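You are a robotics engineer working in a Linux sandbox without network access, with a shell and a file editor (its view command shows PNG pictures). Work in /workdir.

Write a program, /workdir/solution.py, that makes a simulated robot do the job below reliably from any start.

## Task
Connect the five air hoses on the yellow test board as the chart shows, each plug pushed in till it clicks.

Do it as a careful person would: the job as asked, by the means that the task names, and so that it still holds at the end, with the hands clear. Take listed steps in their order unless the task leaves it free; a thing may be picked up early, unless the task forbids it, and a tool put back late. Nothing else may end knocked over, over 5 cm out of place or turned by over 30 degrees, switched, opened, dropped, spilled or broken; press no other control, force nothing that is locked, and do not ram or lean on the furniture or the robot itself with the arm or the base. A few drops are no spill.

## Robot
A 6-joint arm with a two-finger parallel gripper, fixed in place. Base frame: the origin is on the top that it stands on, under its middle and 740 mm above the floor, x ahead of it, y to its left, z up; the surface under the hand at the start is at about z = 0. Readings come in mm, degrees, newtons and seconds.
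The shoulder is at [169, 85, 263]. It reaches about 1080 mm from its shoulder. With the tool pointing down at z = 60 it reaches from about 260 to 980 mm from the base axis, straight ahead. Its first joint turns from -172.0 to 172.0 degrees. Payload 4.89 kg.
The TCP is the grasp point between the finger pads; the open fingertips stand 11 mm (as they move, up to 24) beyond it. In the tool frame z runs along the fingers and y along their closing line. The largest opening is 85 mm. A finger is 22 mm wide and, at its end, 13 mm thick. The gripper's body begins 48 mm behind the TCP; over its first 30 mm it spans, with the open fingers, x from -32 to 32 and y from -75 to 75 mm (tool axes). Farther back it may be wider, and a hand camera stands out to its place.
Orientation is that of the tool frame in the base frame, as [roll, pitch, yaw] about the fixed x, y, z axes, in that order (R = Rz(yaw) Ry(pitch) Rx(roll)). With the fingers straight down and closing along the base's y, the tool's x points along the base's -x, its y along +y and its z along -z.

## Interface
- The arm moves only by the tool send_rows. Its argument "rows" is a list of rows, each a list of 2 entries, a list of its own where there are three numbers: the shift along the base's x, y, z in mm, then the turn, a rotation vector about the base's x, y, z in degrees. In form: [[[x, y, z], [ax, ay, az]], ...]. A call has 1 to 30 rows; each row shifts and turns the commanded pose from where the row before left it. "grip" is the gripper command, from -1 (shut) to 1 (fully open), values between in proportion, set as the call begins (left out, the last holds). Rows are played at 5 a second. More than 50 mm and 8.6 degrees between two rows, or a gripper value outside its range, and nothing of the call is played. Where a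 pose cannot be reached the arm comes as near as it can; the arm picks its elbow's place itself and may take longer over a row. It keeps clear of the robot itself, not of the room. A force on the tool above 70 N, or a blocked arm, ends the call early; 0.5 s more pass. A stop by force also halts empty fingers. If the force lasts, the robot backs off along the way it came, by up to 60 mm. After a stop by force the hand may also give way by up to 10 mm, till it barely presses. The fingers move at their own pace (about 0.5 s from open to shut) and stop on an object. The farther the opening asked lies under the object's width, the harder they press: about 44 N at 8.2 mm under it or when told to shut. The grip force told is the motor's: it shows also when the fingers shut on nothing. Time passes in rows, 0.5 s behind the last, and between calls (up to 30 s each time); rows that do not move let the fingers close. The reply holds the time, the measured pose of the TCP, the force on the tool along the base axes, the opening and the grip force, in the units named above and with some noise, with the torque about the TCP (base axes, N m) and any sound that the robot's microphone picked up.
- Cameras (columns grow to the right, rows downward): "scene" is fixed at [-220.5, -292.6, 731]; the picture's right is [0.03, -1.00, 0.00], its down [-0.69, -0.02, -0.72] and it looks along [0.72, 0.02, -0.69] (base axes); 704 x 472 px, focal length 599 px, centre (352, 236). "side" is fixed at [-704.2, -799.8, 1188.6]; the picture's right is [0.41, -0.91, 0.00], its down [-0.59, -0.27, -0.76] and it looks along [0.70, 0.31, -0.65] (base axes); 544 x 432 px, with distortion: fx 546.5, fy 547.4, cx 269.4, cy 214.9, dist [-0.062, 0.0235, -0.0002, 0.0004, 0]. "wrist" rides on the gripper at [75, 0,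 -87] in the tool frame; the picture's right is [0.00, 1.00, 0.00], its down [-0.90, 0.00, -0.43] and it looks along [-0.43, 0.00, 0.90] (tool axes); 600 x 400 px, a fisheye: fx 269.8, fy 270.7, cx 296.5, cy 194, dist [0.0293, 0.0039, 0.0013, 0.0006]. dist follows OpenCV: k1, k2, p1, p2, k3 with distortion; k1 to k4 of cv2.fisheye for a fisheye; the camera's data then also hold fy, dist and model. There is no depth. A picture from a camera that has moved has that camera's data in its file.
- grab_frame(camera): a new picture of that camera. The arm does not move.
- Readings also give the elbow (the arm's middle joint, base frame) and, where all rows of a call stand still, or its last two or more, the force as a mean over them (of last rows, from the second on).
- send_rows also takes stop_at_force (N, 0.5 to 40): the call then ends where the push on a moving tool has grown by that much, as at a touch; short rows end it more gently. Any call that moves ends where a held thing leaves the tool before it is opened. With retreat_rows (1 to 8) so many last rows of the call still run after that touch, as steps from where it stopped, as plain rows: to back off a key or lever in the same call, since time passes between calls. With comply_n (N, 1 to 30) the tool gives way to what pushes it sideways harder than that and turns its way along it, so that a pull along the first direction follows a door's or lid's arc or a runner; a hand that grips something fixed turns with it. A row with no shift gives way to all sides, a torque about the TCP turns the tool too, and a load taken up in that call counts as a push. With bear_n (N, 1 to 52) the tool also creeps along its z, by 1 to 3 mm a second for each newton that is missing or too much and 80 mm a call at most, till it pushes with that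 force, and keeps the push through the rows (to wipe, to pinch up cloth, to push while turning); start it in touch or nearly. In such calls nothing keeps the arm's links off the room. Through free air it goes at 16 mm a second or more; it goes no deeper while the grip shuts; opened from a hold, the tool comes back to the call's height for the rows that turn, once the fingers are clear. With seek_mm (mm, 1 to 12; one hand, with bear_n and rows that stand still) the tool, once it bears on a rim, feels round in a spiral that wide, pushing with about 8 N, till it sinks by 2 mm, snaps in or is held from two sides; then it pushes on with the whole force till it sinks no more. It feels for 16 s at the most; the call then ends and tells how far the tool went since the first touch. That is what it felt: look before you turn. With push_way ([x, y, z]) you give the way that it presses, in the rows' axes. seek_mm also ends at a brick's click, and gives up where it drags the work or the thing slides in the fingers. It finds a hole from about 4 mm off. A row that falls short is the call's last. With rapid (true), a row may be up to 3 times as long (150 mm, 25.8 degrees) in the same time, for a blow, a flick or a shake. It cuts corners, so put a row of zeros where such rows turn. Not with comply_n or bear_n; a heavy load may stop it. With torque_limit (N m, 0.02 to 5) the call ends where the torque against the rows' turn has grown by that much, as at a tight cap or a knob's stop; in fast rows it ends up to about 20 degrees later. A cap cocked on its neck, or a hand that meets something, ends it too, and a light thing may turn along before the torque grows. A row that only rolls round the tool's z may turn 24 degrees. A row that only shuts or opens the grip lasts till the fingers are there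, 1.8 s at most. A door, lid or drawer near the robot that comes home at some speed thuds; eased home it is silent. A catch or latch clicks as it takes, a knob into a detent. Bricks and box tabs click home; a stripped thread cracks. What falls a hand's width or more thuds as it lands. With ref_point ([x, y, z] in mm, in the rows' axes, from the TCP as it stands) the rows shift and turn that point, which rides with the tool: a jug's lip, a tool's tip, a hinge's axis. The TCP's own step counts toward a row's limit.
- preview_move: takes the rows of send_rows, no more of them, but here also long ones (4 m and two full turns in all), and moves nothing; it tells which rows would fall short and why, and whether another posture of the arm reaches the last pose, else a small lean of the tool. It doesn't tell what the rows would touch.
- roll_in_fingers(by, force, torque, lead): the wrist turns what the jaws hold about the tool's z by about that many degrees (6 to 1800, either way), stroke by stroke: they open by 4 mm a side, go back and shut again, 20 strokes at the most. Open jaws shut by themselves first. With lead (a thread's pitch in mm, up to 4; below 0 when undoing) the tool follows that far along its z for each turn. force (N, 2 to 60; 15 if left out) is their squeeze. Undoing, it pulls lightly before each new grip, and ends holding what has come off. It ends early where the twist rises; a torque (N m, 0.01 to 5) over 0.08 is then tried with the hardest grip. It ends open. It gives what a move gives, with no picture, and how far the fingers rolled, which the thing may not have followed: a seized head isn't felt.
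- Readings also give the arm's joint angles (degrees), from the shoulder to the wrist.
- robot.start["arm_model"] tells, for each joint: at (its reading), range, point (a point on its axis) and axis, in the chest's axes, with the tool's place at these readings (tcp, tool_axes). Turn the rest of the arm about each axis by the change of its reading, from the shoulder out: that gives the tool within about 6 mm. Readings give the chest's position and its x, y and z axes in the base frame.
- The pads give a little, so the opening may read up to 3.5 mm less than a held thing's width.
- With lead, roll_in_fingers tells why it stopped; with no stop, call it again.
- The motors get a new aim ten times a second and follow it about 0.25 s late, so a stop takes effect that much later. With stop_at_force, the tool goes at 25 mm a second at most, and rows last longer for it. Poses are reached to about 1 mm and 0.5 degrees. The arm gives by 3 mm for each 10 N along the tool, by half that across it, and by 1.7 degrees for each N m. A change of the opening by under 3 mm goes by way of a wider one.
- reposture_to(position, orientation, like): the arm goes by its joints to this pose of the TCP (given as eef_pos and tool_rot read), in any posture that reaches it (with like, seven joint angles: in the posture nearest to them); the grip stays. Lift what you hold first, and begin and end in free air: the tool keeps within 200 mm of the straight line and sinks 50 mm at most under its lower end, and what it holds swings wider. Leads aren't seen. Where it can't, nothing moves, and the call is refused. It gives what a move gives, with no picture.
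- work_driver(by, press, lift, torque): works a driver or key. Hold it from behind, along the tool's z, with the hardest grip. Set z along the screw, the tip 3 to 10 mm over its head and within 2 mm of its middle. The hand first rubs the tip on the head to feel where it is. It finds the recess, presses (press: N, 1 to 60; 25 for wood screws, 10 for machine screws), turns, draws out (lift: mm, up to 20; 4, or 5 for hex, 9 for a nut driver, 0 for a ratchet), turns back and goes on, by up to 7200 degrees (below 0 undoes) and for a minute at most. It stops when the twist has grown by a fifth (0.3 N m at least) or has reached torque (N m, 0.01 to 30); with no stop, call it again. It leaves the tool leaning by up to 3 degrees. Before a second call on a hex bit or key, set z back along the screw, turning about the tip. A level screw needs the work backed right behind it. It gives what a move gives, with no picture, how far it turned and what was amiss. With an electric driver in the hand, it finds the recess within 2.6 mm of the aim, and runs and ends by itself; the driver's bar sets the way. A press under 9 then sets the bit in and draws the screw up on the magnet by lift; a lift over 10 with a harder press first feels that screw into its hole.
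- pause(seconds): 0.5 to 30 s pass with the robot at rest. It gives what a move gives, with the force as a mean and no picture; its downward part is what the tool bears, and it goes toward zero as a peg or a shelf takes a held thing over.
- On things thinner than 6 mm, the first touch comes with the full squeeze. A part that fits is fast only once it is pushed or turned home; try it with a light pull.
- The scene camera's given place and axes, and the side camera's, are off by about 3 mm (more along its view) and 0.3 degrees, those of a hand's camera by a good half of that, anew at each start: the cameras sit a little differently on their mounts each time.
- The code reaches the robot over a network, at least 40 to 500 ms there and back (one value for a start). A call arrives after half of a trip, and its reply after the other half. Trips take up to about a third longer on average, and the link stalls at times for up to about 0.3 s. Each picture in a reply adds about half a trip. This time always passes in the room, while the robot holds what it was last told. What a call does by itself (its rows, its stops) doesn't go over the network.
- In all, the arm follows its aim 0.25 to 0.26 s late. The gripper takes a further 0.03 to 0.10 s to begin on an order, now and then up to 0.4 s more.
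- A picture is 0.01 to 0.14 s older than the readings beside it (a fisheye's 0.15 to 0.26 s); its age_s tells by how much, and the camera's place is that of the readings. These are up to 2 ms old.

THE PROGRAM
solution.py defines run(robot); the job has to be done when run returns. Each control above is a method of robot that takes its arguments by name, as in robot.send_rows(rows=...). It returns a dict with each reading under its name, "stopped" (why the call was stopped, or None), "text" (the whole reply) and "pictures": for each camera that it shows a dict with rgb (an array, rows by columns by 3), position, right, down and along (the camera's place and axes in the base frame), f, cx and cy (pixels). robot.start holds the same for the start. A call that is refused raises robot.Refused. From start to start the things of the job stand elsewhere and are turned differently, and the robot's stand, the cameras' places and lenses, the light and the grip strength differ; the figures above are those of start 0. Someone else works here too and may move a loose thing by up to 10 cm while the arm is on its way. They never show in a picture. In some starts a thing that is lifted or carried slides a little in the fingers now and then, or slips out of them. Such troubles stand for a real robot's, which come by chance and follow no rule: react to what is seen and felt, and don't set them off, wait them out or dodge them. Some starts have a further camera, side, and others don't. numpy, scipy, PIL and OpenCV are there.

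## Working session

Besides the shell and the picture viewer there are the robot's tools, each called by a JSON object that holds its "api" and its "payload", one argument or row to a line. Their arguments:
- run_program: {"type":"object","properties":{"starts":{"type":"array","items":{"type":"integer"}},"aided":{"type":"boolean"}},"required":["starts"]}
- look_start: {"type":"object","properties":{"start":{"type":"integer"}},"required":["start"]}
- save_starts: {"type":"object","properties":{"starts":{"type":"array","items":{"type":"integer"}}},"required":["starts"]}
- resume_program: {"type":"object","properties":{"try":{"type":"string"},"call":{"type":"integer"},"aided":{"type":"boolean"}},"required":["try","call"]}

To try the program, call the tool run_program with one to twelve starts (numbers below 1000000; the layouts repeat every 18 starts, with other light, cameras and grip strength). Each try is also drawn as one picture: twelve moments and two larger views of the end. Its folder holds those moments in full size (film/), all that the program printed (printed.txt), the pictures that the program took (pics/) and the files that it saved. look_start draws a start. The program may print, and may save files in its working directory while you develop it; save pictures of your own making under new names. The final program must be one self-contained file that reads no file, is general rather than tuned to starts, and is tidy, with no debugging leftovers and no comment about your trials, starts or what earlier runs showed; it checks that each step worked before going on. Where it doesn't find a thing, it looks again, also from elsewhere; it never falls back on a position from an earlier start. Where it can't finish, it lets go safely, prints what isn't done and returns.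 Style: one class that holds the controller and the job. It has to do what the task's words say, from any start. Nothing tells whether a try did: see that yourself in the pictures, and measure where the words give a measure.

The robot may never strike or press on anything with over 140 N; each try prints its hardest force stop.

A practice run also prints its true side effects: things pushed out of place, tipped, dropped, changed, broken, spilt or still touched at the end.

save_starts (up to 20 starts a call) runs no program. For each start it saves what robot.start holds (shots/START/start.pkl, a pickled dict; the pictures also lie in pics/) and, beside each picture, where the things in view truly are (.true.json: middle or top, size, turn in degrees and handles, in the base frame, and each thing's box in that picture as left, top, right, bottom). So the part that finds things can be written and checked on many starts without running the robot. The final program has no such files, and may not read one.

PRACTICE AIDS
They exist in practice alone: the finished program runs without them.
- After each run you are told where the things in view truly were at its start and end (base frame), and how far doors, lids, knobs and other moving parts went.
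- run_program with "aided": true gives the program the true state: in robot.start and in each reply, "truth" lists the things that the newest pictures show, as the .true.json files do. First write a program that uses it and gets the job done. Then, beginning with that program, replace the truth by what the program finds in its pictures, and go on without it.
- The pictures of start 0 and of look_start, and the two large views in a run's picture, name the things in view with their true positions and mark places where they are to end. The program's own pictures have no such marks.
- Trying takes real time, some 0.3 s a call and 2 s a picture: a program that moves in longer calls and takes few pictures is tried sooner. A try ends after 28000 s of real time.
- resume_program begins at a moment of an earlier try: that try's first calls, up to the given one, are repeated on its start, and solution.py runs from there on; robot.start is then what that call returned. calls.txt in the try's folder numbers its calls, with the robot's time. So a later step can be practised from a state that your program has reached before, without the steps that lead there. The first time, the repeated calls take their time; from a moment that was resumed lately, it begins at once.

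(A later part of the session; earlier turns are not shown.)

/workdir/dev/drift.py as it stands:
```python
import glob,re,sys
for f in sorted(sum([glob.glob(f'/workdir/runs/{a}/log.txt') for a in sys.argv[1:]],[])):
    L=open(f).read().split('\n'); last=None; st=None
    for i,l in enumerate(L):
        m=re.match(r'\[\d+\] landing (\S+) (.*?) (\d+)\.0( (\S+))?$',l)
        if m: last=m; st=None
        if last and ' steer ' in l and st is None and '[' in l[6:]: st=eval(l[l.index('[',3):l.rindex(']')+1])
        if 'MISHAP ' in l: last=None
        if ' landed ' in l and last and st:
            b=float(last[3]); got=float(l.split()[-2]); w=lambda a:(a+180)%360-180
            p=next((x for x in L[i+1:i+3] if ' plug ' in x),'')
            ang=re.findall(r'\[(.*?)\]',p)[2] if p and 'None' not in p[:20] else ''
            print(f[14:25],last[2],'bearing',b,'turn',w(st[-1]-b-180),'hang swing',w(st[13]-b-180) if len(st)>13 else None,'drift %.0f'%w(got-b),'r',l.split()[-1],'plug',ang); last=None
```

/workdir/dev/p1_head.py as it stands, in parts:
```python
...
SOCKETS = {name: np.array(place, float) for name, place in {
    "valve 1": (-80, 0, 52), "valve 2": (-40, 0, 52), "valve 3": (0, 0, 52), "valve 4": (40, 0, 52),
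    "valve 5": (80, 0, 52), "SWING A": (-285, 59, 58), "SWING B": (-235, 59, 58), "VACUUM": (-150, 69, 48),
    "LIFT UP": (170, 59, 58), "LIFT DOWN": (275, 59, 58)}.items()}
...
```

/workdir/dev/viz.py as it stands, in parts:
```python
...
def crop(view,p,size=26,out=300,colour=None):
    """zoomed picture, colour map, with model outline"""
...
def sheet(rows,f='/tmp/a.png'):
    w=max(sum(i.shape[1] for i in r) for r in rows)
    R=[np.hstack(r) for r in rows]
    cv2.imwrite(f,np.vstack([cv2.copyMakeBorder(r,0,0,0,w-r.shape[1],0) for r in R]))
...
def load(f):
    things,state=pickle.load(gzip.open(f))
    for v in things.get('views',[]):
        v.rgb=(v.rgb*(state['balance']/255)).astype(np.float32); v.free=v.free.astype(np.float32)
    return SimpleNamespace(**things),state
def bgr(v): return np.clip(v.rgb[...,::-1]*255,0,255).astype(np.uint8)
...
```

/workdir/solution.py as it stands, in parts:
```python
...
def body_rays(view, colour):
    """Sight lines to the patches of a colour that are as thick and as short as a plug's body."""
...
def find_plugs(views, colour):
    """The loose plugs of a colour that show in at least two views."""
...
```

```bash
cd /workdir; grep -v -E "feel|lean|push|seek|press|inspect" runs/017_start0/log.txt | cut -c1-190 | sed 's/\.0\b//g' | head -70
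```

```text
[21] calibration 30 0.07 [479.71, -128.62, -0.28] -0.03 [-1.09, 0.75, -2.57, 0.07, -0.11, -0]
[35] grasps yellow[-287, -191, 7]=2 orange[249, -204, 7]=2 green[-223, -32, 17]=4 green[143, -117, 7]=8 orange[-129, -228, 7]=12b red[213, -65, 7]=18 blue[176, -196, 7]=30o blue[-202, -199, 
[35] CHOSE yellow  []
[50]  plug [-286.7, -191.3, 7.9] [181, -1, 8] [0.13, 0.13, 0.1] 0.36 1 true off [-1.6, 0.2, -0.7, 1.8, -1.3]
[50] grasp 2.04 {}
[57] hold 14.4 44.1 [-4.8, 0, 21.54] 42
[57] landing 3.36 valve 3 225 -11.25
[57] steer 28.59 [180, 180, 165, 150, 135, 120, 105, 90, 75, 60, 45, 30, 30, 30, 30, 30, 30, 30, 15, 360] 17.1
[80]  plug [-0.4, 1.1, 92.6] [0, 90, 0] [14.1] -2.05 0.66 true off [-1.2, -0.5, 0.7, 0, -0]
[112] landed [-48.02, 46.57, 18] 200.56 286.62
[120]  plug [-266, -98.6, 14.7] [205, 38, -8] [0.13, 0.12, 0.11] 0.53 1 true off [-1.5, 0.6, 0.2, 1.4, 3.3]
[120] grasp 5.71 {}
[126] hold 14 43.3 [-2.77, 0, 20.39] 35.19
[126] steer 35.19 [205, 200, 205, 250, 245, 260, 255, 260, 255] 7.8
[136]  plug [-149.9, 71.6, 89.6] [-105, 90, 0] [14] -2.22 0.92 true off [-1.2, 0.1, -0, -0, -0]
[174] grasps orange[249, -203, 7]=2 blue[-202, -210, 7]=2 green[-223, -32, 18]=3 red[-148, -163, 7]=4 green[143, -117, 7]=8 blue[176, -198, 7]=26o orange[-129, -228, 7]=33b red[213, -65, 7]=
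[174] CHOSE green  []
[188]  plug [-223, -32.4, 17.3] [157, -7, 5] [0.13, 0.13, 0.12] -1.22 1 true off [-1.1, 0.8, -1.2, 1.6, -4]
[188] grasp 3.69 {}
[194] touch [0.91, 1.42, -0.62]
[197] hold 14.2 43.8 [-2.63, -0, 20.65] 41.88
[197] landing 23.29 SWING A 275 -13.75
[197] steer 29.08 [150, 150, 150, 135, 135, 105, 90, 75, 60, 45, 30, 30, 35, 35, 20, 5, 5, 350, 350, 340] 19.34
[222]  plug [-285.4, 57.7, 98.5] [-20, 90, 0] [14] -1.28 0.5 true off [-1.2, 0.3, -1.6, -2, -5.7]
[279] hold 14.5 43.8 [-0.89, -0, 20.36] 42.2
[282] landing 23.32 SWING A 275 -13.75
[282] steer 40.78 [0, 0, 0, 15, 15, 15, 15, 15, 15, 15, 15, 15, 20, 20, 20, 5, 5, 350, 350, 340] 16.58
[304]  plug [-285.3, 58.5, 98.3] [-20, 90, 0] [13.8] -0.9 0.7 true off [-1.5, 0.2, 0.5, -1.1, -3]
[363] hold 13.9 43.1 [0.2, -0, 21.74] 42
[366] landing 23.34 SWING A 275 -13.75
[366] steer 41.04 [0, 0, 0, 15, 15, 15, 15, 15, 15, 15, 15, 15, 20, 20, 20, 5, 5, 350, 350, 340] 16.59
[387]  plug [-285.3, 58.9, 97.5] [-19, 90, 0] [13.9] -1.24 0.78 true off [-1.3, -0.2, 0.7, -1, -2.8]
[449] hold 14.3 44.2 [-0.65, 0, 21.93] 42.3
[452] landing 23.27 SWING A 275 -13.75
[452] steer 40.75 [0, 0, 0, 15, 15, 15, 15, 15, 15, 15, 15, 15, 20, 20, 20, 5, 5, 350, 350, 340] 16.29
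[472]  plug [-285.6, 58.2, 101.8] [-20, 90, 0] [14] -0.89 0.74 true off [-0.9, 0.5, 0.8, 0, -0]
[530] hold 14.1 44.4 [0.08, -0, 20.29] 42.2
[533] landing 23.36 SWING A 275 -13.75
[533] steer 40.96 [0, 0, 0, 15, 15, 15, 15, 15, 15, 15, 15, 15, 20, 20, 20, 5, 5, 350, 350, 340] 16.57
[552]  plug [-284, 60.1, 99.6] [-20, 90, 0] [14.1] -1.26 0.76 true off [-1.1, -0.5, 0.4, -3.9, -1.8]
[612] hold 13.8 43.9 [0.74, -0, 19.66] 42.1
[615] landing 23.4 SWING A 275 -13.75
[615] steer 40.85 [0, 0, 0, 15, 15, 15, 15, 15, 15, 15, 15, 15, 20, 20, 20, 5, 5, 350, 350, 340] 16.56
[635]  plug [-286.1, 58.6, 99.2] [-20, 90, 0] [13.8] -1.38 0.73 true off [-1.6, 0, 0.4, -1, -2.8]
[694] hold 14.5 43.5 [-1.87, -0, 20.19] 41.9
[696] landing 23.33 SWING A 275 -13.75
[696] steer 40.93 [0, 0, 0, 15, 15, 15, 15, 15, 15, 15, 15, 15, 20, 20, 20, 5, 5, 350, 350, 340] 16.58
[716]  plug [-285.8, 58, 98.8] [-20, 90, 0] [13.8] -1.52 0.68 true off [-1, -0.4, 0.2, -3.9, -1.8]
[772] MISHAP the green plug could not be made out or reached
[814] hold 14.4 43.8 [-1.57, 0, 20.61] 42.3
[817] landing 23.28 SWING A 275 -13.75
[817] steer 46.11 [30, 30, 30, 30, 30, 15, 15, 15, 15, 15, 15, 15, 20, 20, 20, 5, 5, 350, 350, 340] 22.87
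[838]  plug [-284.8, 58.3, 101.6] [-20, 90, 0] [13.9] -1.03 0.61 true off [-1.2, 0.2, -0, -1, -2.8]
[901] MISHAP the green plug could not be made out or reached
[911] landed [-116.61, 42.61, 18] 232.94 273.18
[916] MISHAP the green plug could not be made out or reached
[925] landed [-7, -6.78, 18] 232.63 274.63
[931] MISHAP the green plug could not be made out or reached
[950] hold 13.8 43.5 [-2.94, -0, 21.11] 41.8
[953] landing 23.28 SWING A 275 -13.75
[953] steer 41.98 [0, 0, 0, 0, 0, 0, 15, 15, 15, 15, 15, 15, 20, 20, 20, 5, 5, 350, 350, 340] 16
[974]  plug [-285.8, 58.9, 98.6] [-20, 90, 0] [13.8] -0.65 0.53 true off [-1.1, -0, 1.1, -0, -0]
[1037] hold 14.3 44.1 [-0.51, 0, 22.06] 41.9
[1040] landing 23.32 SWING A 275 -13.75
[1040] steer 40.8 [0, 0, 0, 15, 15, 15, 15, 15, 15, 15, 15, 15, 20, 20, 20, 5, 5, 350, 350, 340] 16.6
[1060]  plug [-286.5, 58.2, 98.2] [-21, 90, 0] [14.1] -1.25 0.66 true off [-1.6, 0.5, 0.6, -0, -0]
[1119] hold 14 44.2 [-0.69, -0, 20.68] 42.1
[1122] landing 23.33 SWING A 275 -13.75
[1122] steer 40.89 [0, 0, 0, 15, 15, 15, 15, 15, 15, 15, 15, 15, 20, 20, 20, 5, 5, 350, 350, 340] 16.58
[1142]  plug [-286.2, 58, 99.4] [-20, 90, 0] [14] -0.77 0.54 true off [-1.4, 0.6, 0.2, -0, -0]
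```

```bash
cd /workdir; python3 dev/drift.py '017*'; cat > dev/o14.py <<'EOF'
from viz import *
for run in sys.argv[1:]:
  H={}
  for f in sorted(glob.glob(f'../runs/{run}/k*.pkl')):
    t,s=pickle.load(gzip.open(f))
    for x in s['truth'] or []:
        if x['name'].endswith('hose plug'):
            q=(np.array(x['centre'])-s['origin'])@s['axes']
            for n,m in SOCKETS.items():
                if n in s['seated'] and np.hypot(*(q-m)[:2])<6 and q[2]-m[2]<25:
                    v=(round(q[2]-m[2]-8.9),x['tilt'])
                    if n not in H or H[n][-1][1][0]!=v[0]: H.setdefault(n,[]).append((f[-16:].split('k')[1][:4] if 0 else int(s['reading']['time_s']),v))
  print(run,H)
EOF
cd dev; python3 o14.py 017_start2 017_start4 017_start0 014_start10 014_start3
```

```text
017_start0/ valve 3 bearing 225.0 turn -45.0 hang swing -15.0 drift -24 r 286.62 plug 205.0, 38.0, -8.0
017_start2 {'LIFT UP': [(206, (1, 1))], 'valve 4': [(269, (0, 2))], 'valve 3': [(366, (0, 1))], 'VACUUM': [(419, (0, 2))], 'valve 5': [(514, (0, 1)), (591, (2, 0))], 'LIFT DOWN': [(644, (0, 1))], 'valve 1': [(785, (1, 2))], 'SWING A': [(873, (0, 2))], 'valve 2': [(962, (0, 3))], 'SWING B': [(1016, (0, 2))]}
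017_start4 {'valve 4': [(164, (0, 1)), (274, (1, 2))], 'LIFT UP': [(344, (1, 3))], 'valve 3': [(434, (0, 1))], 'VACUUM': [(485, (0, 2))], 'valve 1': [(569, (0, 1))]}
017_start0 {'valve 3': [(119, (0, 0)), (838, (1, 2))], 'VACUUM': [(174, (0, 1))], 'SWING A': [(261, (0, 1)), (594, (1, 1)), (676, (0, 1))]}
014_start10 {'valve 4': [(162, (2, 2))], 'LIFT UP': [(196, (0, 1))], 'valve 5': [(268, (0, 1))], 'LIFT DOWN': [(308, (1, 1))], 'valve 3': [(375, (0, 2))], 'VACUUM': [(412, (0, 1))], 'valve 1': [(487, (0, 1))], 'SWING A': [(692, (0, 2))], 'valve 2': [(768, (0, 2))], 'SWING B': [(815, (0, 2))]}
014_start3 {'valve 3': [(101, (1, 0))], 'VACUUM': [(140, (1, 1))], 'valve 1': [(334, (2, 2))], 'SWING A': [(376, (1, 2))], 'valve 2': [(451, (1, 1))], 'SWING B': [(491, (1, 2))], 'LIFT UP': [(670, (1, 1))], 'valve 4': [(730, (1, 1))]}Traceback (most recent call last):
  File "/workdir/dev/drift.py", line 12, in <module>
    ang=re.findall(r'\[(.*?)\]',p)[2] if p and 'None' not in p[:20] else ''
        ~~~~~~~~~~~~~~~~~~~~~~~~~~^^^
IndexError: list index out of range
```

```bash
cd /workdir; grep -v -E "feel|lean|push|seek|press|inspect" runs/017_start4/log.txt | cut -c1-190 | sed 's/\.0\b//g' | head -70
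```

```text
[21] calibration 29 0.11 [729.89, 120.63, 0.27] -0.02 [0.89, 0.09, 3.73, 0.09, 0.03, 0.03]
[35] grasps yellow[-237, -126, 7]=2 blue[-223, -180, 7]=2 green[-221, -80, 7]=2 orange[296, -165, 7]=3 yellow[141, -103, 19]=25r red[169, -154, 7]=29g green[148, -166, 7]=31or orange[-73, -2
[35] CHOSE green aside ['red']
[50]  plug [-221, -81, 7.8] [162, -0, 1] [0.11, 0.11, 0.12] 0.13 1 true off [-0.3, -0.6, -1.1, -0.7, -0.3]
[50] grasp 2.08 {}
[56] hold 14 20.4 [-3.3, -0, 22.65] 41.7
[56] lane 3.4 [149.65, -145.06, 4] 192
[56] steer 6.11 [165, 165, 165, 180, 180, 180, 180, 180, 180, 180, 180, 180, 192, 192, 192, 192, 192, 192] 15.9
[88] grasps yellow[-237, -126, 7]=2 green[-272, -234, 7]=2 orange[295, -165, 7]=2 blue[-223, -179, 7]=2 red[163, -154, 7]=3 green[93, -130, 7]=9y yellow[140, -101, 19]=27r orange[-74, -254, 
[88] CHOSE red  ['red']
[100]  plug [162.9, -152.9, 7.4] [285, 1, -3] [0.12, 0.13, 0.1] 0.72 1 true off [-0.5, 0.8, -0.6, 3.1, 0.5]
[100] grasp 3.37 {}
[108] hold 14.1 20.8 [-5.16, -0, 21.64] 49.1
[108] landing 6.09 valve 4 315 15
[108] steer 28.88 [285, 285, 285, 270, 270, 255, 240, 225, 210, 195, 180, 165, 150, 150, 165, 180, 195, 210, 210, 210] 16.5
[130]  plug [39.9, 2.1, 91.8] [-150, 90, 0] [14.1] -0.76 0.86 true off [-0.4, -0.1, -0.4, 1.5, -2.6]
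[142] MISHAP0 heard ['thud']
[159] landed [47.71, 73.96, 18] 348.08 283.32
[164] MISHAP the red plug could not be made out or reached
[170] landed [18.1, -2.68, 18] 348.3 283.27
[176] MISHAP the red plug could not be made out or reached
[182] landed [17.53, -3.63, 18] 348.3 282.9
[188] MISHAP the red plug could not be made out or reached
[203] hold 19.1 21 [0.08, 0, 20.32] 42.1
[205] landing 3.77 valve 4 315 5
[205] steer 37.99 [240, 225, 210, 195, 180, 180, 180, 180, 180, 180, 165, 150, 150, 135, 135, 135, 135, 135, 150, 150] 15.3
[225]  plug [40.2, -1.2, 93.1] [150, 90, 0] [19.1] -1.66 0.85 true off [-1.2, 0.4, -0.1, 0, -0]
[265] landed [-69.91, -96.11, 18] 296.54 297.84
[275]  plug [170.3, -267.7, 12.2] [306, 33, -27] [0.16, 0.24, 0.16] 0.35 1 true off [-1.1, -0.4, 1.5, -1.1, 0.7]
[275] grasp 31.88 {'blue': 105}
[280] touch [0.91, -1.91, -6.43]
[281] closed 26.5 [0.74, -1.26, -7.61]
[281] MISHAP the fingers did not get the red plug
[287] landed [14.37, -30.69, 18] 296.38 298.88
[295]  plug [170.8, -267.4, 12.1] [307, 36, -23] [0.15, 0.18, 0.15] 0.51 1 true off [-1.4, 0.4, 1.5, 0.8, 5]
[295] grasp 53.67 {'blue': 76}
[302] hold 19.4 20.5 [-4.71, -0, 21.91] 41.95
[302] steer 18.05 [296, 286, 275, 275, 275, 265, 265, 275, 280] 7.5
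[311]  plug [170.5, 60.2, 101.6] [-80, 90, 0] [19.4] -1.57 0.83 true off [-1.6, 0.3, 1.9, -0.5, 3]
[345] grasps yellow[-237, -126, 7]=2 green[93, -130, 7]=2 green[-272, -234, 7]=2 orange[295, -165, 7]=2 blue[-223, -179, 7]=3 yellow[141, -92, 7]=19 orange[-74, -254, 7]=54b
[345] CHOSE yellow  []
[361]  plug [-236, -126.1, 7.4] [188, -1, 7] [0.13, 0.1, 0.11] 0.42 1 true off [-0.8, -0.6, -0.7, 1.3, -1.2]
[361] grasp 2.04 {}
[368] hold 14 20.9 [-4.77, -0, 21.39] 41.9
[368] landing 2.79 valve 3 315 15
[368] steer 19.67 [180, 180, 180, 180, 180, 180, 180, 180, 180, 180, 180, 165, 150, 135, 135, 135, 135, 135, 150, 150] 14.4
[390]  plug [1.4, -0.9, 93.6] [150, 90, 0] [14] -2.07 0.83 true off [-0.7, -0.1, 0.4, 0, -0]
[425] landed [-34.66, -48.4, 18] 317.12 265.87
[434]  plug [193.9, -179.1, 17] [311, 41, -8] [0.14, 0.16, 0.12] 0.39 1 true off [-0.1, 0.7, -0.9, 1.1, 0.3]
[434] grasp 3.35 {}
[441] hold 14.5 21 [-3.97, 0, 21.45] 34.9
[441] steer 16.27 [309, 301, 293, 285, 277, 269, 261, 263, 260] 11.1
[453]  plug [-149.2, 68.2, 89.2] [-100, 90, 0] [14.1] -2.36 0.8 true off [-0.1, 0.2, -0.2, -0, -0]
[486] grasps green[92, -126, 7]=2 green[-272, -234, 7]=2 orange[295, -165, 7]=2 blue[-223, -178, 7]=3 orange[-74, -254, 7]=54b
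[486] CHOSE green  []
[504]  plug [91.2, -126.3, 7.6] [19, 0, -4] [0.11, 0.09, 0.08] 0.14 1 true off [0.5, -0.3, -0.8, -0.6, 0.2]
[504] grasp 2.04 {}
[511] hold 14.1 21 [-3.89, -0, 21.96] 42.2
[511] landing 3.75 valve 1 315 17.5
[511] steer 40.35 [15, 15, 15, 30, 45, 60, 75, 90, 105, 120, 135, 150, 150, 150, 150, 165, 180, 195, 210, 220] 17.1
[536]  plug [-80.9, 0.5, 93.2] [-140, 90, 0] [14.5] -0.69 0.61 true off [-0.1, 0.1, 0.1, 2.3, 1.9]
[564] landed [27.13, 20.38, 18] 338.75 281.32
[570] MISHAP the green plug could not be made out or reached
[574] SEATED 5 mishaps 5
```

```bash
cd /workdir/dev; cat > o15.py <<'EOF'
from viz import *
run,tag=sys.argv[1:3]
t,s=load(glob.glob(f'../runs/{run}/k{tag}*')[0]); c=getattr(t,'colour',None) or t.plug.colour
print([((np.array(x['centre'])-s['origin'])@s['axes']).round(1) for x in s['truth'] if x['name']==c+' hose plug'],[v.position.round() for v in t.views])
import solution as S
old=S.fit_plug; seen=[]
def fp(*a):
    p=old(*a); seen.append(p); print(p and (p.centre,p.angles,p.sound,np.array(p.errors),p.grow,p.stub)); return p
S.fit_plug=fp
print([len(body_rays(v,c)) for v in t.views]); find_plugs(t.views,c)
rows=[[bgr(v) for v in t.views[:2]]]
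if seen and seen[0]: rows.append([i for v in t.views[:2] for i in crop(v,seen[0])])
sheet(rows)
EOF
python3 o15.py 017_start4 0570; python3 - <<'EOF'
import re
s=open('/workdir/dev/drift.py').read()
s=s.replace("if p and 'None' not in p[:20] else ''","if p and 'true off' in p else ''")
open('/workdir/dev/drift.py','w').write(s)
EOF
python3 drift.py '017*'
```

```text
[array([ 176.1, -104.6,   13.7]), array([-79.9,   0.3,  60.7])] [array([243., -80., 191.]), array([  93., -163.,  191.])]
[1, 1]
017_start0/ valve 3 bearing 225.0 turn -45.0 hang swing -15.0 drift -24 r 286.62 plug 205.0, 38.0, -8.0
017_start0/ SWING A bearing 275.0 turn -115.0 hang swing -60.0 drift -41 r 275.56 plug 
017_start2/ valve 3 bearing 305.0 turn 35.0 hang swing 0.0 drift 11 r 285.1 plug 309.0, 37.0, 8.0
017_start2/ valve 5 bearing 225.0 turn -40.0 hang swing 0.0 drift -17 r 297.76 plug 215.0, 33.0, -6.0
017_start2/ valve 1 bearing 315.0 turn 105.0 hang swing 45.0 drift 33 r 289.95 plug 349.0, 31.0, -21.0
017_start2/ valve 2 bearing 315.0 turn 120.0 hang swing 45.0 drift 33 r 269.47 plug 357.0, 48.0, -3.0
017_start4/ valve 4 bearing 315.0 turn 75.0 hang swing 15.0 drift 33 r 283.32 plug 
017_start4/ valve 4 bearing 315.0 turn 15.0 hang swing 0.0 drift -18 r 297.84 plug 306.0, 33.0, -27.0
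017_start4/ valve 3 bearing 315.0 turn 15.0 hang swing 0.0 drift 2 r 265.87 plug 311.0, 41.0, -8.0
017_start4/ valve 1 bearing 315.0 turn 85.0 hang swing 15.0 drift 24 r 281.32 plug 
```

View /tmp/a.png

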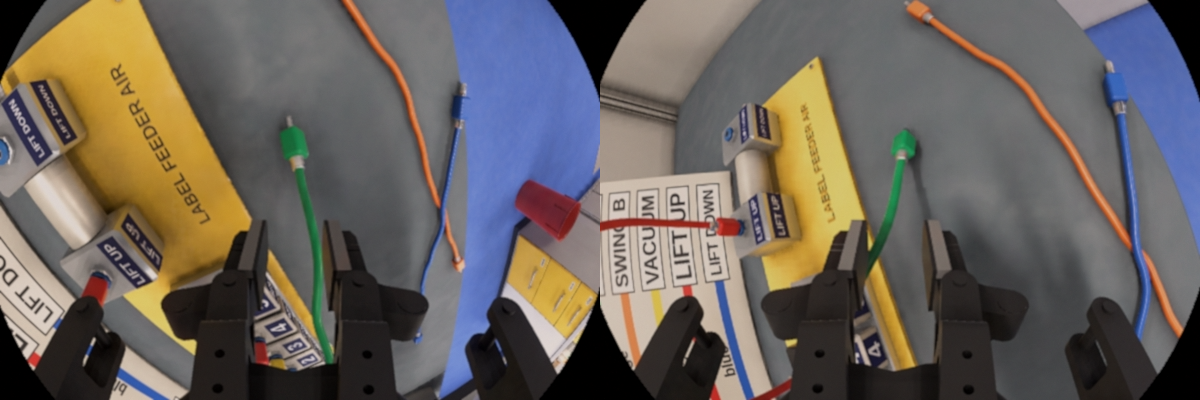

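```bash
cd /workdir/dev; ls; wc -l p*.py t_*.py; cat p1_head.py
```

```text
ba.py
base.py
build.sh
cam.py
drift.py
ev.sh
fake.py
fakeall.sh
mont.py
o1.py
o10.py
o11.py
o12.py
o13.py
o14.py
o15.py
o2.py
o3.py
o4.py
o5.py
o6.py
o7.py
o8.py
o9.py
old_p4_a.py
old_p4_b.py
p1_head.py
p2_vision.py
p3_ctrl.py
p4_job.py
pushes.sh
sub.py
t_exp.py
t_main.py
t_survey.py
tri.py
viz.py
  308 p1_head.py
  207 p2_vision.py
  311 p3_ctrl.py
  632 p4_job.py
   40 t_exp.py
    4 t_main.py
   11 t_survey.py
 1513 total
"""Connect the five air hoses on the yellow test board as the air plan chart shows.

Lengths are in mm, angles in degrees. Once the board is found, all places are in its frame: the origin lies
on the table under valve 3, x runs toward the lift cylinder, y toward the chart and z up.
"""
from itertools import combinations, product
from types import SimpleNamespace

import cv2
import numpy as np
from scipy.optimize import least_squares
from scipy.spatial.distance import cdist
from scipy.spatial.transform import Rotation

UP = np.array([0.0, 0.0, 1.0])

# The chart: which hose joins which valve to which port.
PLAN = {
    "yellow": ("valve 3", "VACUUM"),
    "green": ("valve 1", "SWING A"),
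    "orange": ("valve 2", "SWING B"),
    "red": ("valve 4", "LIFT UP"),
    "blue": ("valve 5", "LIFT DOWN"),
}
# A connected hose is in the hand's way at the sockets of these others, so they come first.
COMES_AFTER = {"yellow": (), "green": ("yellow",), "orange": ("yellow", "green"), "red": (), "blue": ("red",)}
HUES = {"red": (-14, 12), "orange": (13, 36), "yellow": (39, 72), "green": (110, 170), "blue": (214, 230)}

# The board: the mouths of its sockets, and its solid parts as lowest and highest corners.
SOCKETS = {name: np.array(place, float) for name, place in {
    "valve 1": (-80, 0, 52), "valve 2": (-40, 0, 52), "valve 3": (0, 0, 52), "valve 4": (40, 0, 52),
    "valve 5": (80, 0, 52), "SWING A": (-285, 59, 58), "SWING B": (-235, 59, 58), "VACUUM": (-150, 69, 48),
    "LIFT UP": (170, 59, 58), "LIFT DOWN": (275, 59, 58)}.items()}
BOARD_PARTS = np.array([
    [(-330, -47, 0), (330, 103, 6)], [(-110, -41, 0), (110, 49, 14)], [(-96, -38, 0), (96, 48, 44)],
    [(-310, 22, 0), (-210, 88, 50)], [(-210, 45, 0), (-190, 65, 38)], [(-174, 31, 0), (-126, 91, 40)],
    [(-126, 60, 0), (-88, 78, 32)], [(146, 24, 0), (299, 88, 50)], [(299, 50, 0), (330, 62, 34)]], float)
# The robot's own plate and the mast on it, in the base frame.
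ROBOT_PLATE = np.array([(-120, -208, 0), (153, 140, 101)], float)
ROBOT_MAST, MAST_RADIUS = np.array([-80.0, -168.0]), 40.0

# A plug, along its axis from the middle of its square body toward the tip.
BODY_HALF = np.array([10.0, 7.0, 7.0])
TIP, TAIL = 23.0, -20.0
SEATED = 11.0
# The tip's end, and how far from a socket's axis it is when it touches the socket's outside.
TIP_LEVER, TOUCH_GAP = 21.0, 11.1
HOSE_RADIUS, HOSE_LENGTH = 3.2, 340.0
# The free end of a hose hangs so far behind a plug that dips so much, and rests so far from a seated plug.
HANG_REACH, HANG_DIP, LANDING_REACH = 160.0, 48.0, 265.0
# Seen from that plug it lies on one of these bearings, and drifts by this part of the plug's turn.
BEARINGS, DRIFT = np.arange(165.0, 376.0, 6.0), 0.25
# To lay a hose down, its plug follows this path (reach, height, dip), which keeps the free end trailing.
TRAIL = 60.0
TRAILING_PATH = ((220, 255, 38), (305, 195, 28), (370, 130, 18), (410, 70, 9), (430, 16, 0))

# The hand: the reach of the fingertips, the opening for a pick, and balls (x, y, z, radius) round its body.
FINGER_REACH, FINGER_HALF_WIDTH, FINGER_THICK = 24.3, 11.0, 13.0
PICK_OPENING, BACK_OFF = 26.0, 55.0
SLANTS = (42.0, 49.0, 35.0, 56.0)
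HAND_BALLS = np.array([
    (0, 27, -28, 17), (0, -27, -28, 17), (0, 61, -42, 16), (0, -61, -42, 16), (0, 58, -68, 18), (0, -58, -68, 18),
    (0, 25, -65, 24), (0, -25, -65, 24), (0, 0, -75, 32), (0, 0, -105, 39), (0, 0, -135, 40), (0, 0, -165, 41),
    (0, 0, -200, 45), (0, 0, -242, 52), (0, 0, -270, 48), (85, 0, -100, 20), (55, 0, -114, 10),
    (-40, 0, -100, 25)], float)


def unit(v):
    return v / np.maximum(np.linalg.norm(v, axis=-1, keepdims=True), 1e-9)


def heading(azimuth, dip=0.0):
    """The unit vector at this azimuth that dips so far below the level."""
    a, d = np.radians(azimuth), np.radians(dip)
    return np.stack(np.broadcast_arrays(np.cos(a) * np.cos(d), np.sin(a) * np.cos(d), -np.sin(d)), -1)


def azimuth_of(v):
    return np.degrees(np.arctan2(v[..., 1], v[..., 0]))


def wrap(angle):
    return (angle + 180.0) % 360.0 - 180.0


def turn(axis, angle):
    return Rotation.from_rotvec(np.asarray(axis, float) * angle, degrees=True).as_matrix()


def tool_axes(azimuth, tilt):
    """Tool axes as columns: the camera on the side of the azimuth, the fingers swung toward it by the tilt."""
    x, z = heading(azimuth, -tilt), heading(azimuth, 90.0 - tilt)
    return np.stack([x, np.cross(z, x), z], -1)


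def box_distance(points, box):
    """Signed distance of points from an upright box."""
    beyond = np.maximum(box[0] - points, points - box[1])
    return np.linalg.norm(np.maximum(beyond, 0), axis=-1) + np.minimum(beyond.max(-1), 0)


def ramp(value, low, high):
    return np.clip((value - low) / (high - low), 0, 1)


def spread(*options):
    """All combinations of some options, one array for each."""
    return np.array(list(product(*options)), float).T


def usual_hold(slant):
    """How a plug sits in fingers that slant so much against it."""
    axis, back = heading(0, slant - 90), heading(0, slant)
    return SimpleNamespace(place=FINGER_REACH * UP - 5 * axis + 2 * back, slant=slant)


def corrected_hold(hold, offset, lean):
    """The hold of an upright plug whose tip stands farther toward the hand, and which leans so much that way."""
    shift = (offset - TIP_LEVER * np.sin(np.radians(lean))) * tool_axes(0, -hold.slant)[0]
    return SimpleNamespace(**{**vars(hold), "place": hold.place + shift, "slant": hold.slant + lean})


def held_pose(hold, centre, azimuth, dip):
    """The tool pose that has a held plug at this place, dipping so far, the camera toward the azimuth."""
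    rotation = tool_axes(azimuth, 90 - hold.slant - dip)
    return centre - rotation @ hold.place, rotation


def socket_pose(hold, socket, azimuth, depth):
    """The tool pose that has a held plug upright, its tip so deep in a socket."""
    return held_pose(hold, SOCKETS[socket] + (TIP - depth) * UP, azimuth, 90.0)


def hanging_place(spot, facing, height):
    """Where to hold a plug so that the other end of its hose hangs over a spot."""
    return spot * (1, 1, 0) + HANG_REACH * heading(facing) + np.multiply.outer(height, UP)


def landing_spot(socket, bearing):
    return SOCKETS[socket] * (1, 1, 0) + LANDING_REACH * heading(bearing)


def crowding(azimuth, trailing):
    """The cost of having the hand on the side to which the held hose trails."""
    return np.maximum(85 - np.abs(wrap(azimuth - trailing)), 0) ** 2 / 200


def turning_cost(angle):
    """The cost of turning a plug so far that it drags the free end of its hose along."""
    return np.maximum(np.abs(angle) - 60, 0) ** 2 / 300


def hose_bow(socket, plug, axis):
    """Points along a hose that rises from a socket and bows over to a plug with this middle and axis."""
    start, end = SOCKETS[socket] + (SEATED - TAIL) * UP, plug + TAIL * axis
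    t = np.linspace(0, 1, 24)[:, None]
    for handle in range(40, 260, 5):
        curve = ((1 - t) ** 3 * start + 3 * t * (1 - t) ** 2 * (start + handle * UP)
                 + 3 * t * t * (1 - t) * (end - handle * axis) + t ** 3 * end)
        if np.linalg.norm(np.diff(curve, axis=0), axis=1).sum() >= HOSE_LENGTH:
            break
    return curve


def finger_points(opening, step=8.0):
    """Points in the outer ends of both fingers, in the tool frame."""
    def span(start, end):
        return np.linspace(start, end, 1 + int(np.ceil(abs(end - start) / step)))

    return np.array([(x, side * y, z) for side in (-1, 1) for y in span(opening / 2, opening / 2 + FINGER_THICK)
                     for x in span(-FINGER_HALF_WIDTH, FINGER_HALF_WIDTH) for z in span(FINGER_REACH, 1.0)])


def make_view(picture, balance=1.0):
    """A picture, with its colours balanced, and its camera in the base frame."""
    u, _, v = np.linalg.svd(np.array([picture["right"], picture["down"], picture["along"]], float))
    return SimpleNamespace(
        rgb=np.ascontiguousarray(picture["rgb"] * (balance / 255), np.float32),
        position=np.array(picture["position"], float), axes=u @ v,
        focal=np.array([picture["f"], picture.get("fy", picture["f"])], float),
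        centre=np.array([picture["cx"], picture["cy"]], float), fisheye=picture.get("model") == "fisheye",
        dist=np.array(picture.get("dist", [0.0] * 5), float), colours={},
        free=np.ones(picture["rgb"].shape[:2], np.float32))


def placed_view(view, origin, axes, mount):
    """The view in another frame, with the camera's mounting error (shift and turn) taken out."""
    position = view.position + mount[:3] @ view.axes
    return SimpleNamespace(**{**vars(view), "position": (position - origin) @ axes,
                              "axes": turn(mount[3:], 1.0) @ view.axes @ axes})


def project(view, points):
    q = (np.asarray(points, float) - view.position) @ view.axes.T
    k = view.dist
    if view.fisheye:
        r = np.maximum(np.hypot(q[..., 0], q[..., 1]), 1e-9)
        angle = np.arctan2(r, q[..., 2])
        s = angle * angle
        gain = angle * (1 + s * (k[0] + s * (k[1] + s * (k[2] + s * k[3])))) / r
    else:
        depth = np.maximum(q[..., 2], 1e-3)
        s = np.minimum((q[..., 0] ** 2 + q[..., 1] ** 2) / depth ** 2, 1.0)
        gain = (1 + s * (k[0] + s * (k[1] + s * k[4]))) / depth
    return q[..., :2] * gain[..., None] * view.focal + view.centre


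def sight_line(view, points):
    return unit(np.asarray(points, float) - view.position)


def sample(view, image, points):
    """The values of an image of this view where the points appear; 0 outside it."""
    uv = np.clip(project(view, points), -9999, 9999).astype(np.float32)
    flat = uv.reshape(-1, 2)
    grid = np.concatenate([flat, np.zeros((-len(flat) % 1024, 2), np.float32)]).reshape(-1, 1024, 2)
    values = cv2.remap(image, grid, None, cv2.INTER_LINEAR)
    return values.reshape(-1, *image.shape[2:])[:len(flat)].reshape(uv.shape[:-1] + image.shape[2:])


def level_grid(x_range, y_range, z, step):
    x, y = np.meshgrid(np.arange(*x_range, step), np.arange(*y_range, step))
    return np.stack([x, y, np.full(x.shape, float(z))], -1)


def hue_map(view, hues, pale=0.25, full=0.45):
    """For each pixel, from 0 to 1, how clearly it has a hue in this range."""
    if "hsv" not in view.colours:
        view.colours["hsv"] = cv2.cvtColor(view.rgb, cv2.COLOR_RGB2HSV)
    hue, saturation, value = cv2.split(view.colours["hsv"])
    inside = (hues[1] - hues[0]) / 2 - np.abs(wrap(hue - (hues[0] + hues[1]) / 2))
    return (ramp(inside, -2, 2) * ramp(saturation, pale, full) * ramp(value, 0.08, 0.2)).astype(np.float32)


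def spot_kernel(core, ring, step):
    """A filter that gives the mean over a disc less the mean over a ring round it."""
    half = int(np.ceil(ring[1] / step))
    r = np.hypot(*np.meshgrid(*[np.arange(-half, half + 1) * step] * 2))
    disc, band = ramp(core - r, -step, step), ramp(np.minimum(r - ring[0], ring[1] - r), -step, step)
    return (disc / disc.sum() - band / band.sum()).astype(np.float32)


def find_yellow_board(views, ruled_out):
    """The rough middle and direction (either way round) of the board, and how well it showed."""
    step = 10.0
    grid = level_grid((-1300, 1300), (-1300, 1300), 5, step)
    possible = np.hypot(grid[..., 0], grid[..., 1]) < 880
    for place in ruled_out:
        possible &= np.linalg.norm(grid - place, axis=-1) > 150
    yellow = sum(sample(view, cv2.blur(hue_map(view, (34, 64)) * view.free, (3, 3)), grid) for view in views)
    x, y = np.meshgrid(*[np.arange(-40, 41) * step] * 2)
    half = (BOARD_PARTS[0, 1] - BOARD_PARTS[0, 0]) / 2
    best = (0.0, None, None)
    for yaw in range(0, 180, 3):
        c, s, _ = heading(yaw)
        out = np.maximum(np.abs(x * c + y * s) - half[0], np.abs(y * c - x * s) - half[1])
        kernel = ((out < 0) * 1.0 - (out >= 0) * (out < 40) * 0.5) / (out < 0).sum()
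        score = cv2.filter2D(yellow, -1, kernel.astype(np.float32)) * possible
        peak = np.unravel_index(score.argmax(), score.shape)
        if score[peak] > best[0]:
            best = (float(score[peak]), grid[peak] * (1, 1, 0), float(yaw))
    return best


def match_sockets(view, middle, yaw):
    """Slide the pattern of the ten sockets over the blue spots in a view: score, origin and yaw."""
    step, reach = 1.5, 80
    blue = hue_map(view, (195, 226), 0.12, 0.35)
    kernel = spot_kernel(6.5, (9.5, 13), step)
    spots = {}
    for z in {place[2] for place in SOCKETS.values()}:
        grid = level_grid((-480, 480), (-480, 480), z, step) + middle
        spots[z] = np.clip(cv2.filter2D(sample(view, blue, grid), -1, kernel), 0, 0.5)
    best = (0.0, None, None)
    for guess in np.add.outer([yaw, yaw + 180], np.arange(-10, 10.1, 0.4)).ravel():
        axes = turn(UP, guess)
        total = 0
        for place in SOCKETS.values():
            column, row = np.round(((axes @ place)[:2] + 480) / step).astype(int)
            total = total + spots[place[2]][row - reach:row + reach + 1, column - reach:column + reach + 1]
        row, column = np.unravel_index(total.argmax(), total.shape)
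        if total[row, column] > best[0]:
            best = (float(total[row, column]), middle + np.array([column - reach, row - reach, 0]) * step, guess)
    return best


def find_bore(view, mouth):
    """The pixel of the dark bore in the blue ring of the socket near this place, or None."""
    step = 0.25
    grid = level_grid((-12, 12.1), (-12, 12.1), 0, step)
    if sample(view, view.free, mouth + grid[::16, ::16]).min() < 0.5:
        return None
    rgb = sample(view, view.rgb, mouth + grid)
    blueness = (rgb[..., 2] - rgb[..., 0]) / (rgb[..., 2] + rgb[..., 0] + 0.08)
    score = cv2.filter2D(blueness, -1, -spot_kernel(3.2, (4.3, 6.0), step))
    score[np.hypot(grid[..., 0], grid[..., 1]) > 5.5] = 0
    if score.max() < 0.1:
        return None
    weight = np.maximum(score - 0.85 * score.max(), 0)
    return project(view, mouth + (grid * weight[..., None]).sum((0, 1)) / weight.sum())


def free_pixels(view, opening):
    """1 where the hand camera sees past the hand and its lens's rim."""
    rows, columns = np.indices(view.rgb.shape[:2])
    right, down = (columns - view.centre[0]) / view.focal[0], (rows - view.centre[1]) / view.focal[1]
    hand = (down > 0.33) | ((down > 0.06) & (np.abs(right) < 0.11 + 0.0042 * opening + 0.55 * (down - 0.06)))
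    return ((np.hypot(right, down) < 1.08) & ~hand).astype(np.float32)
```

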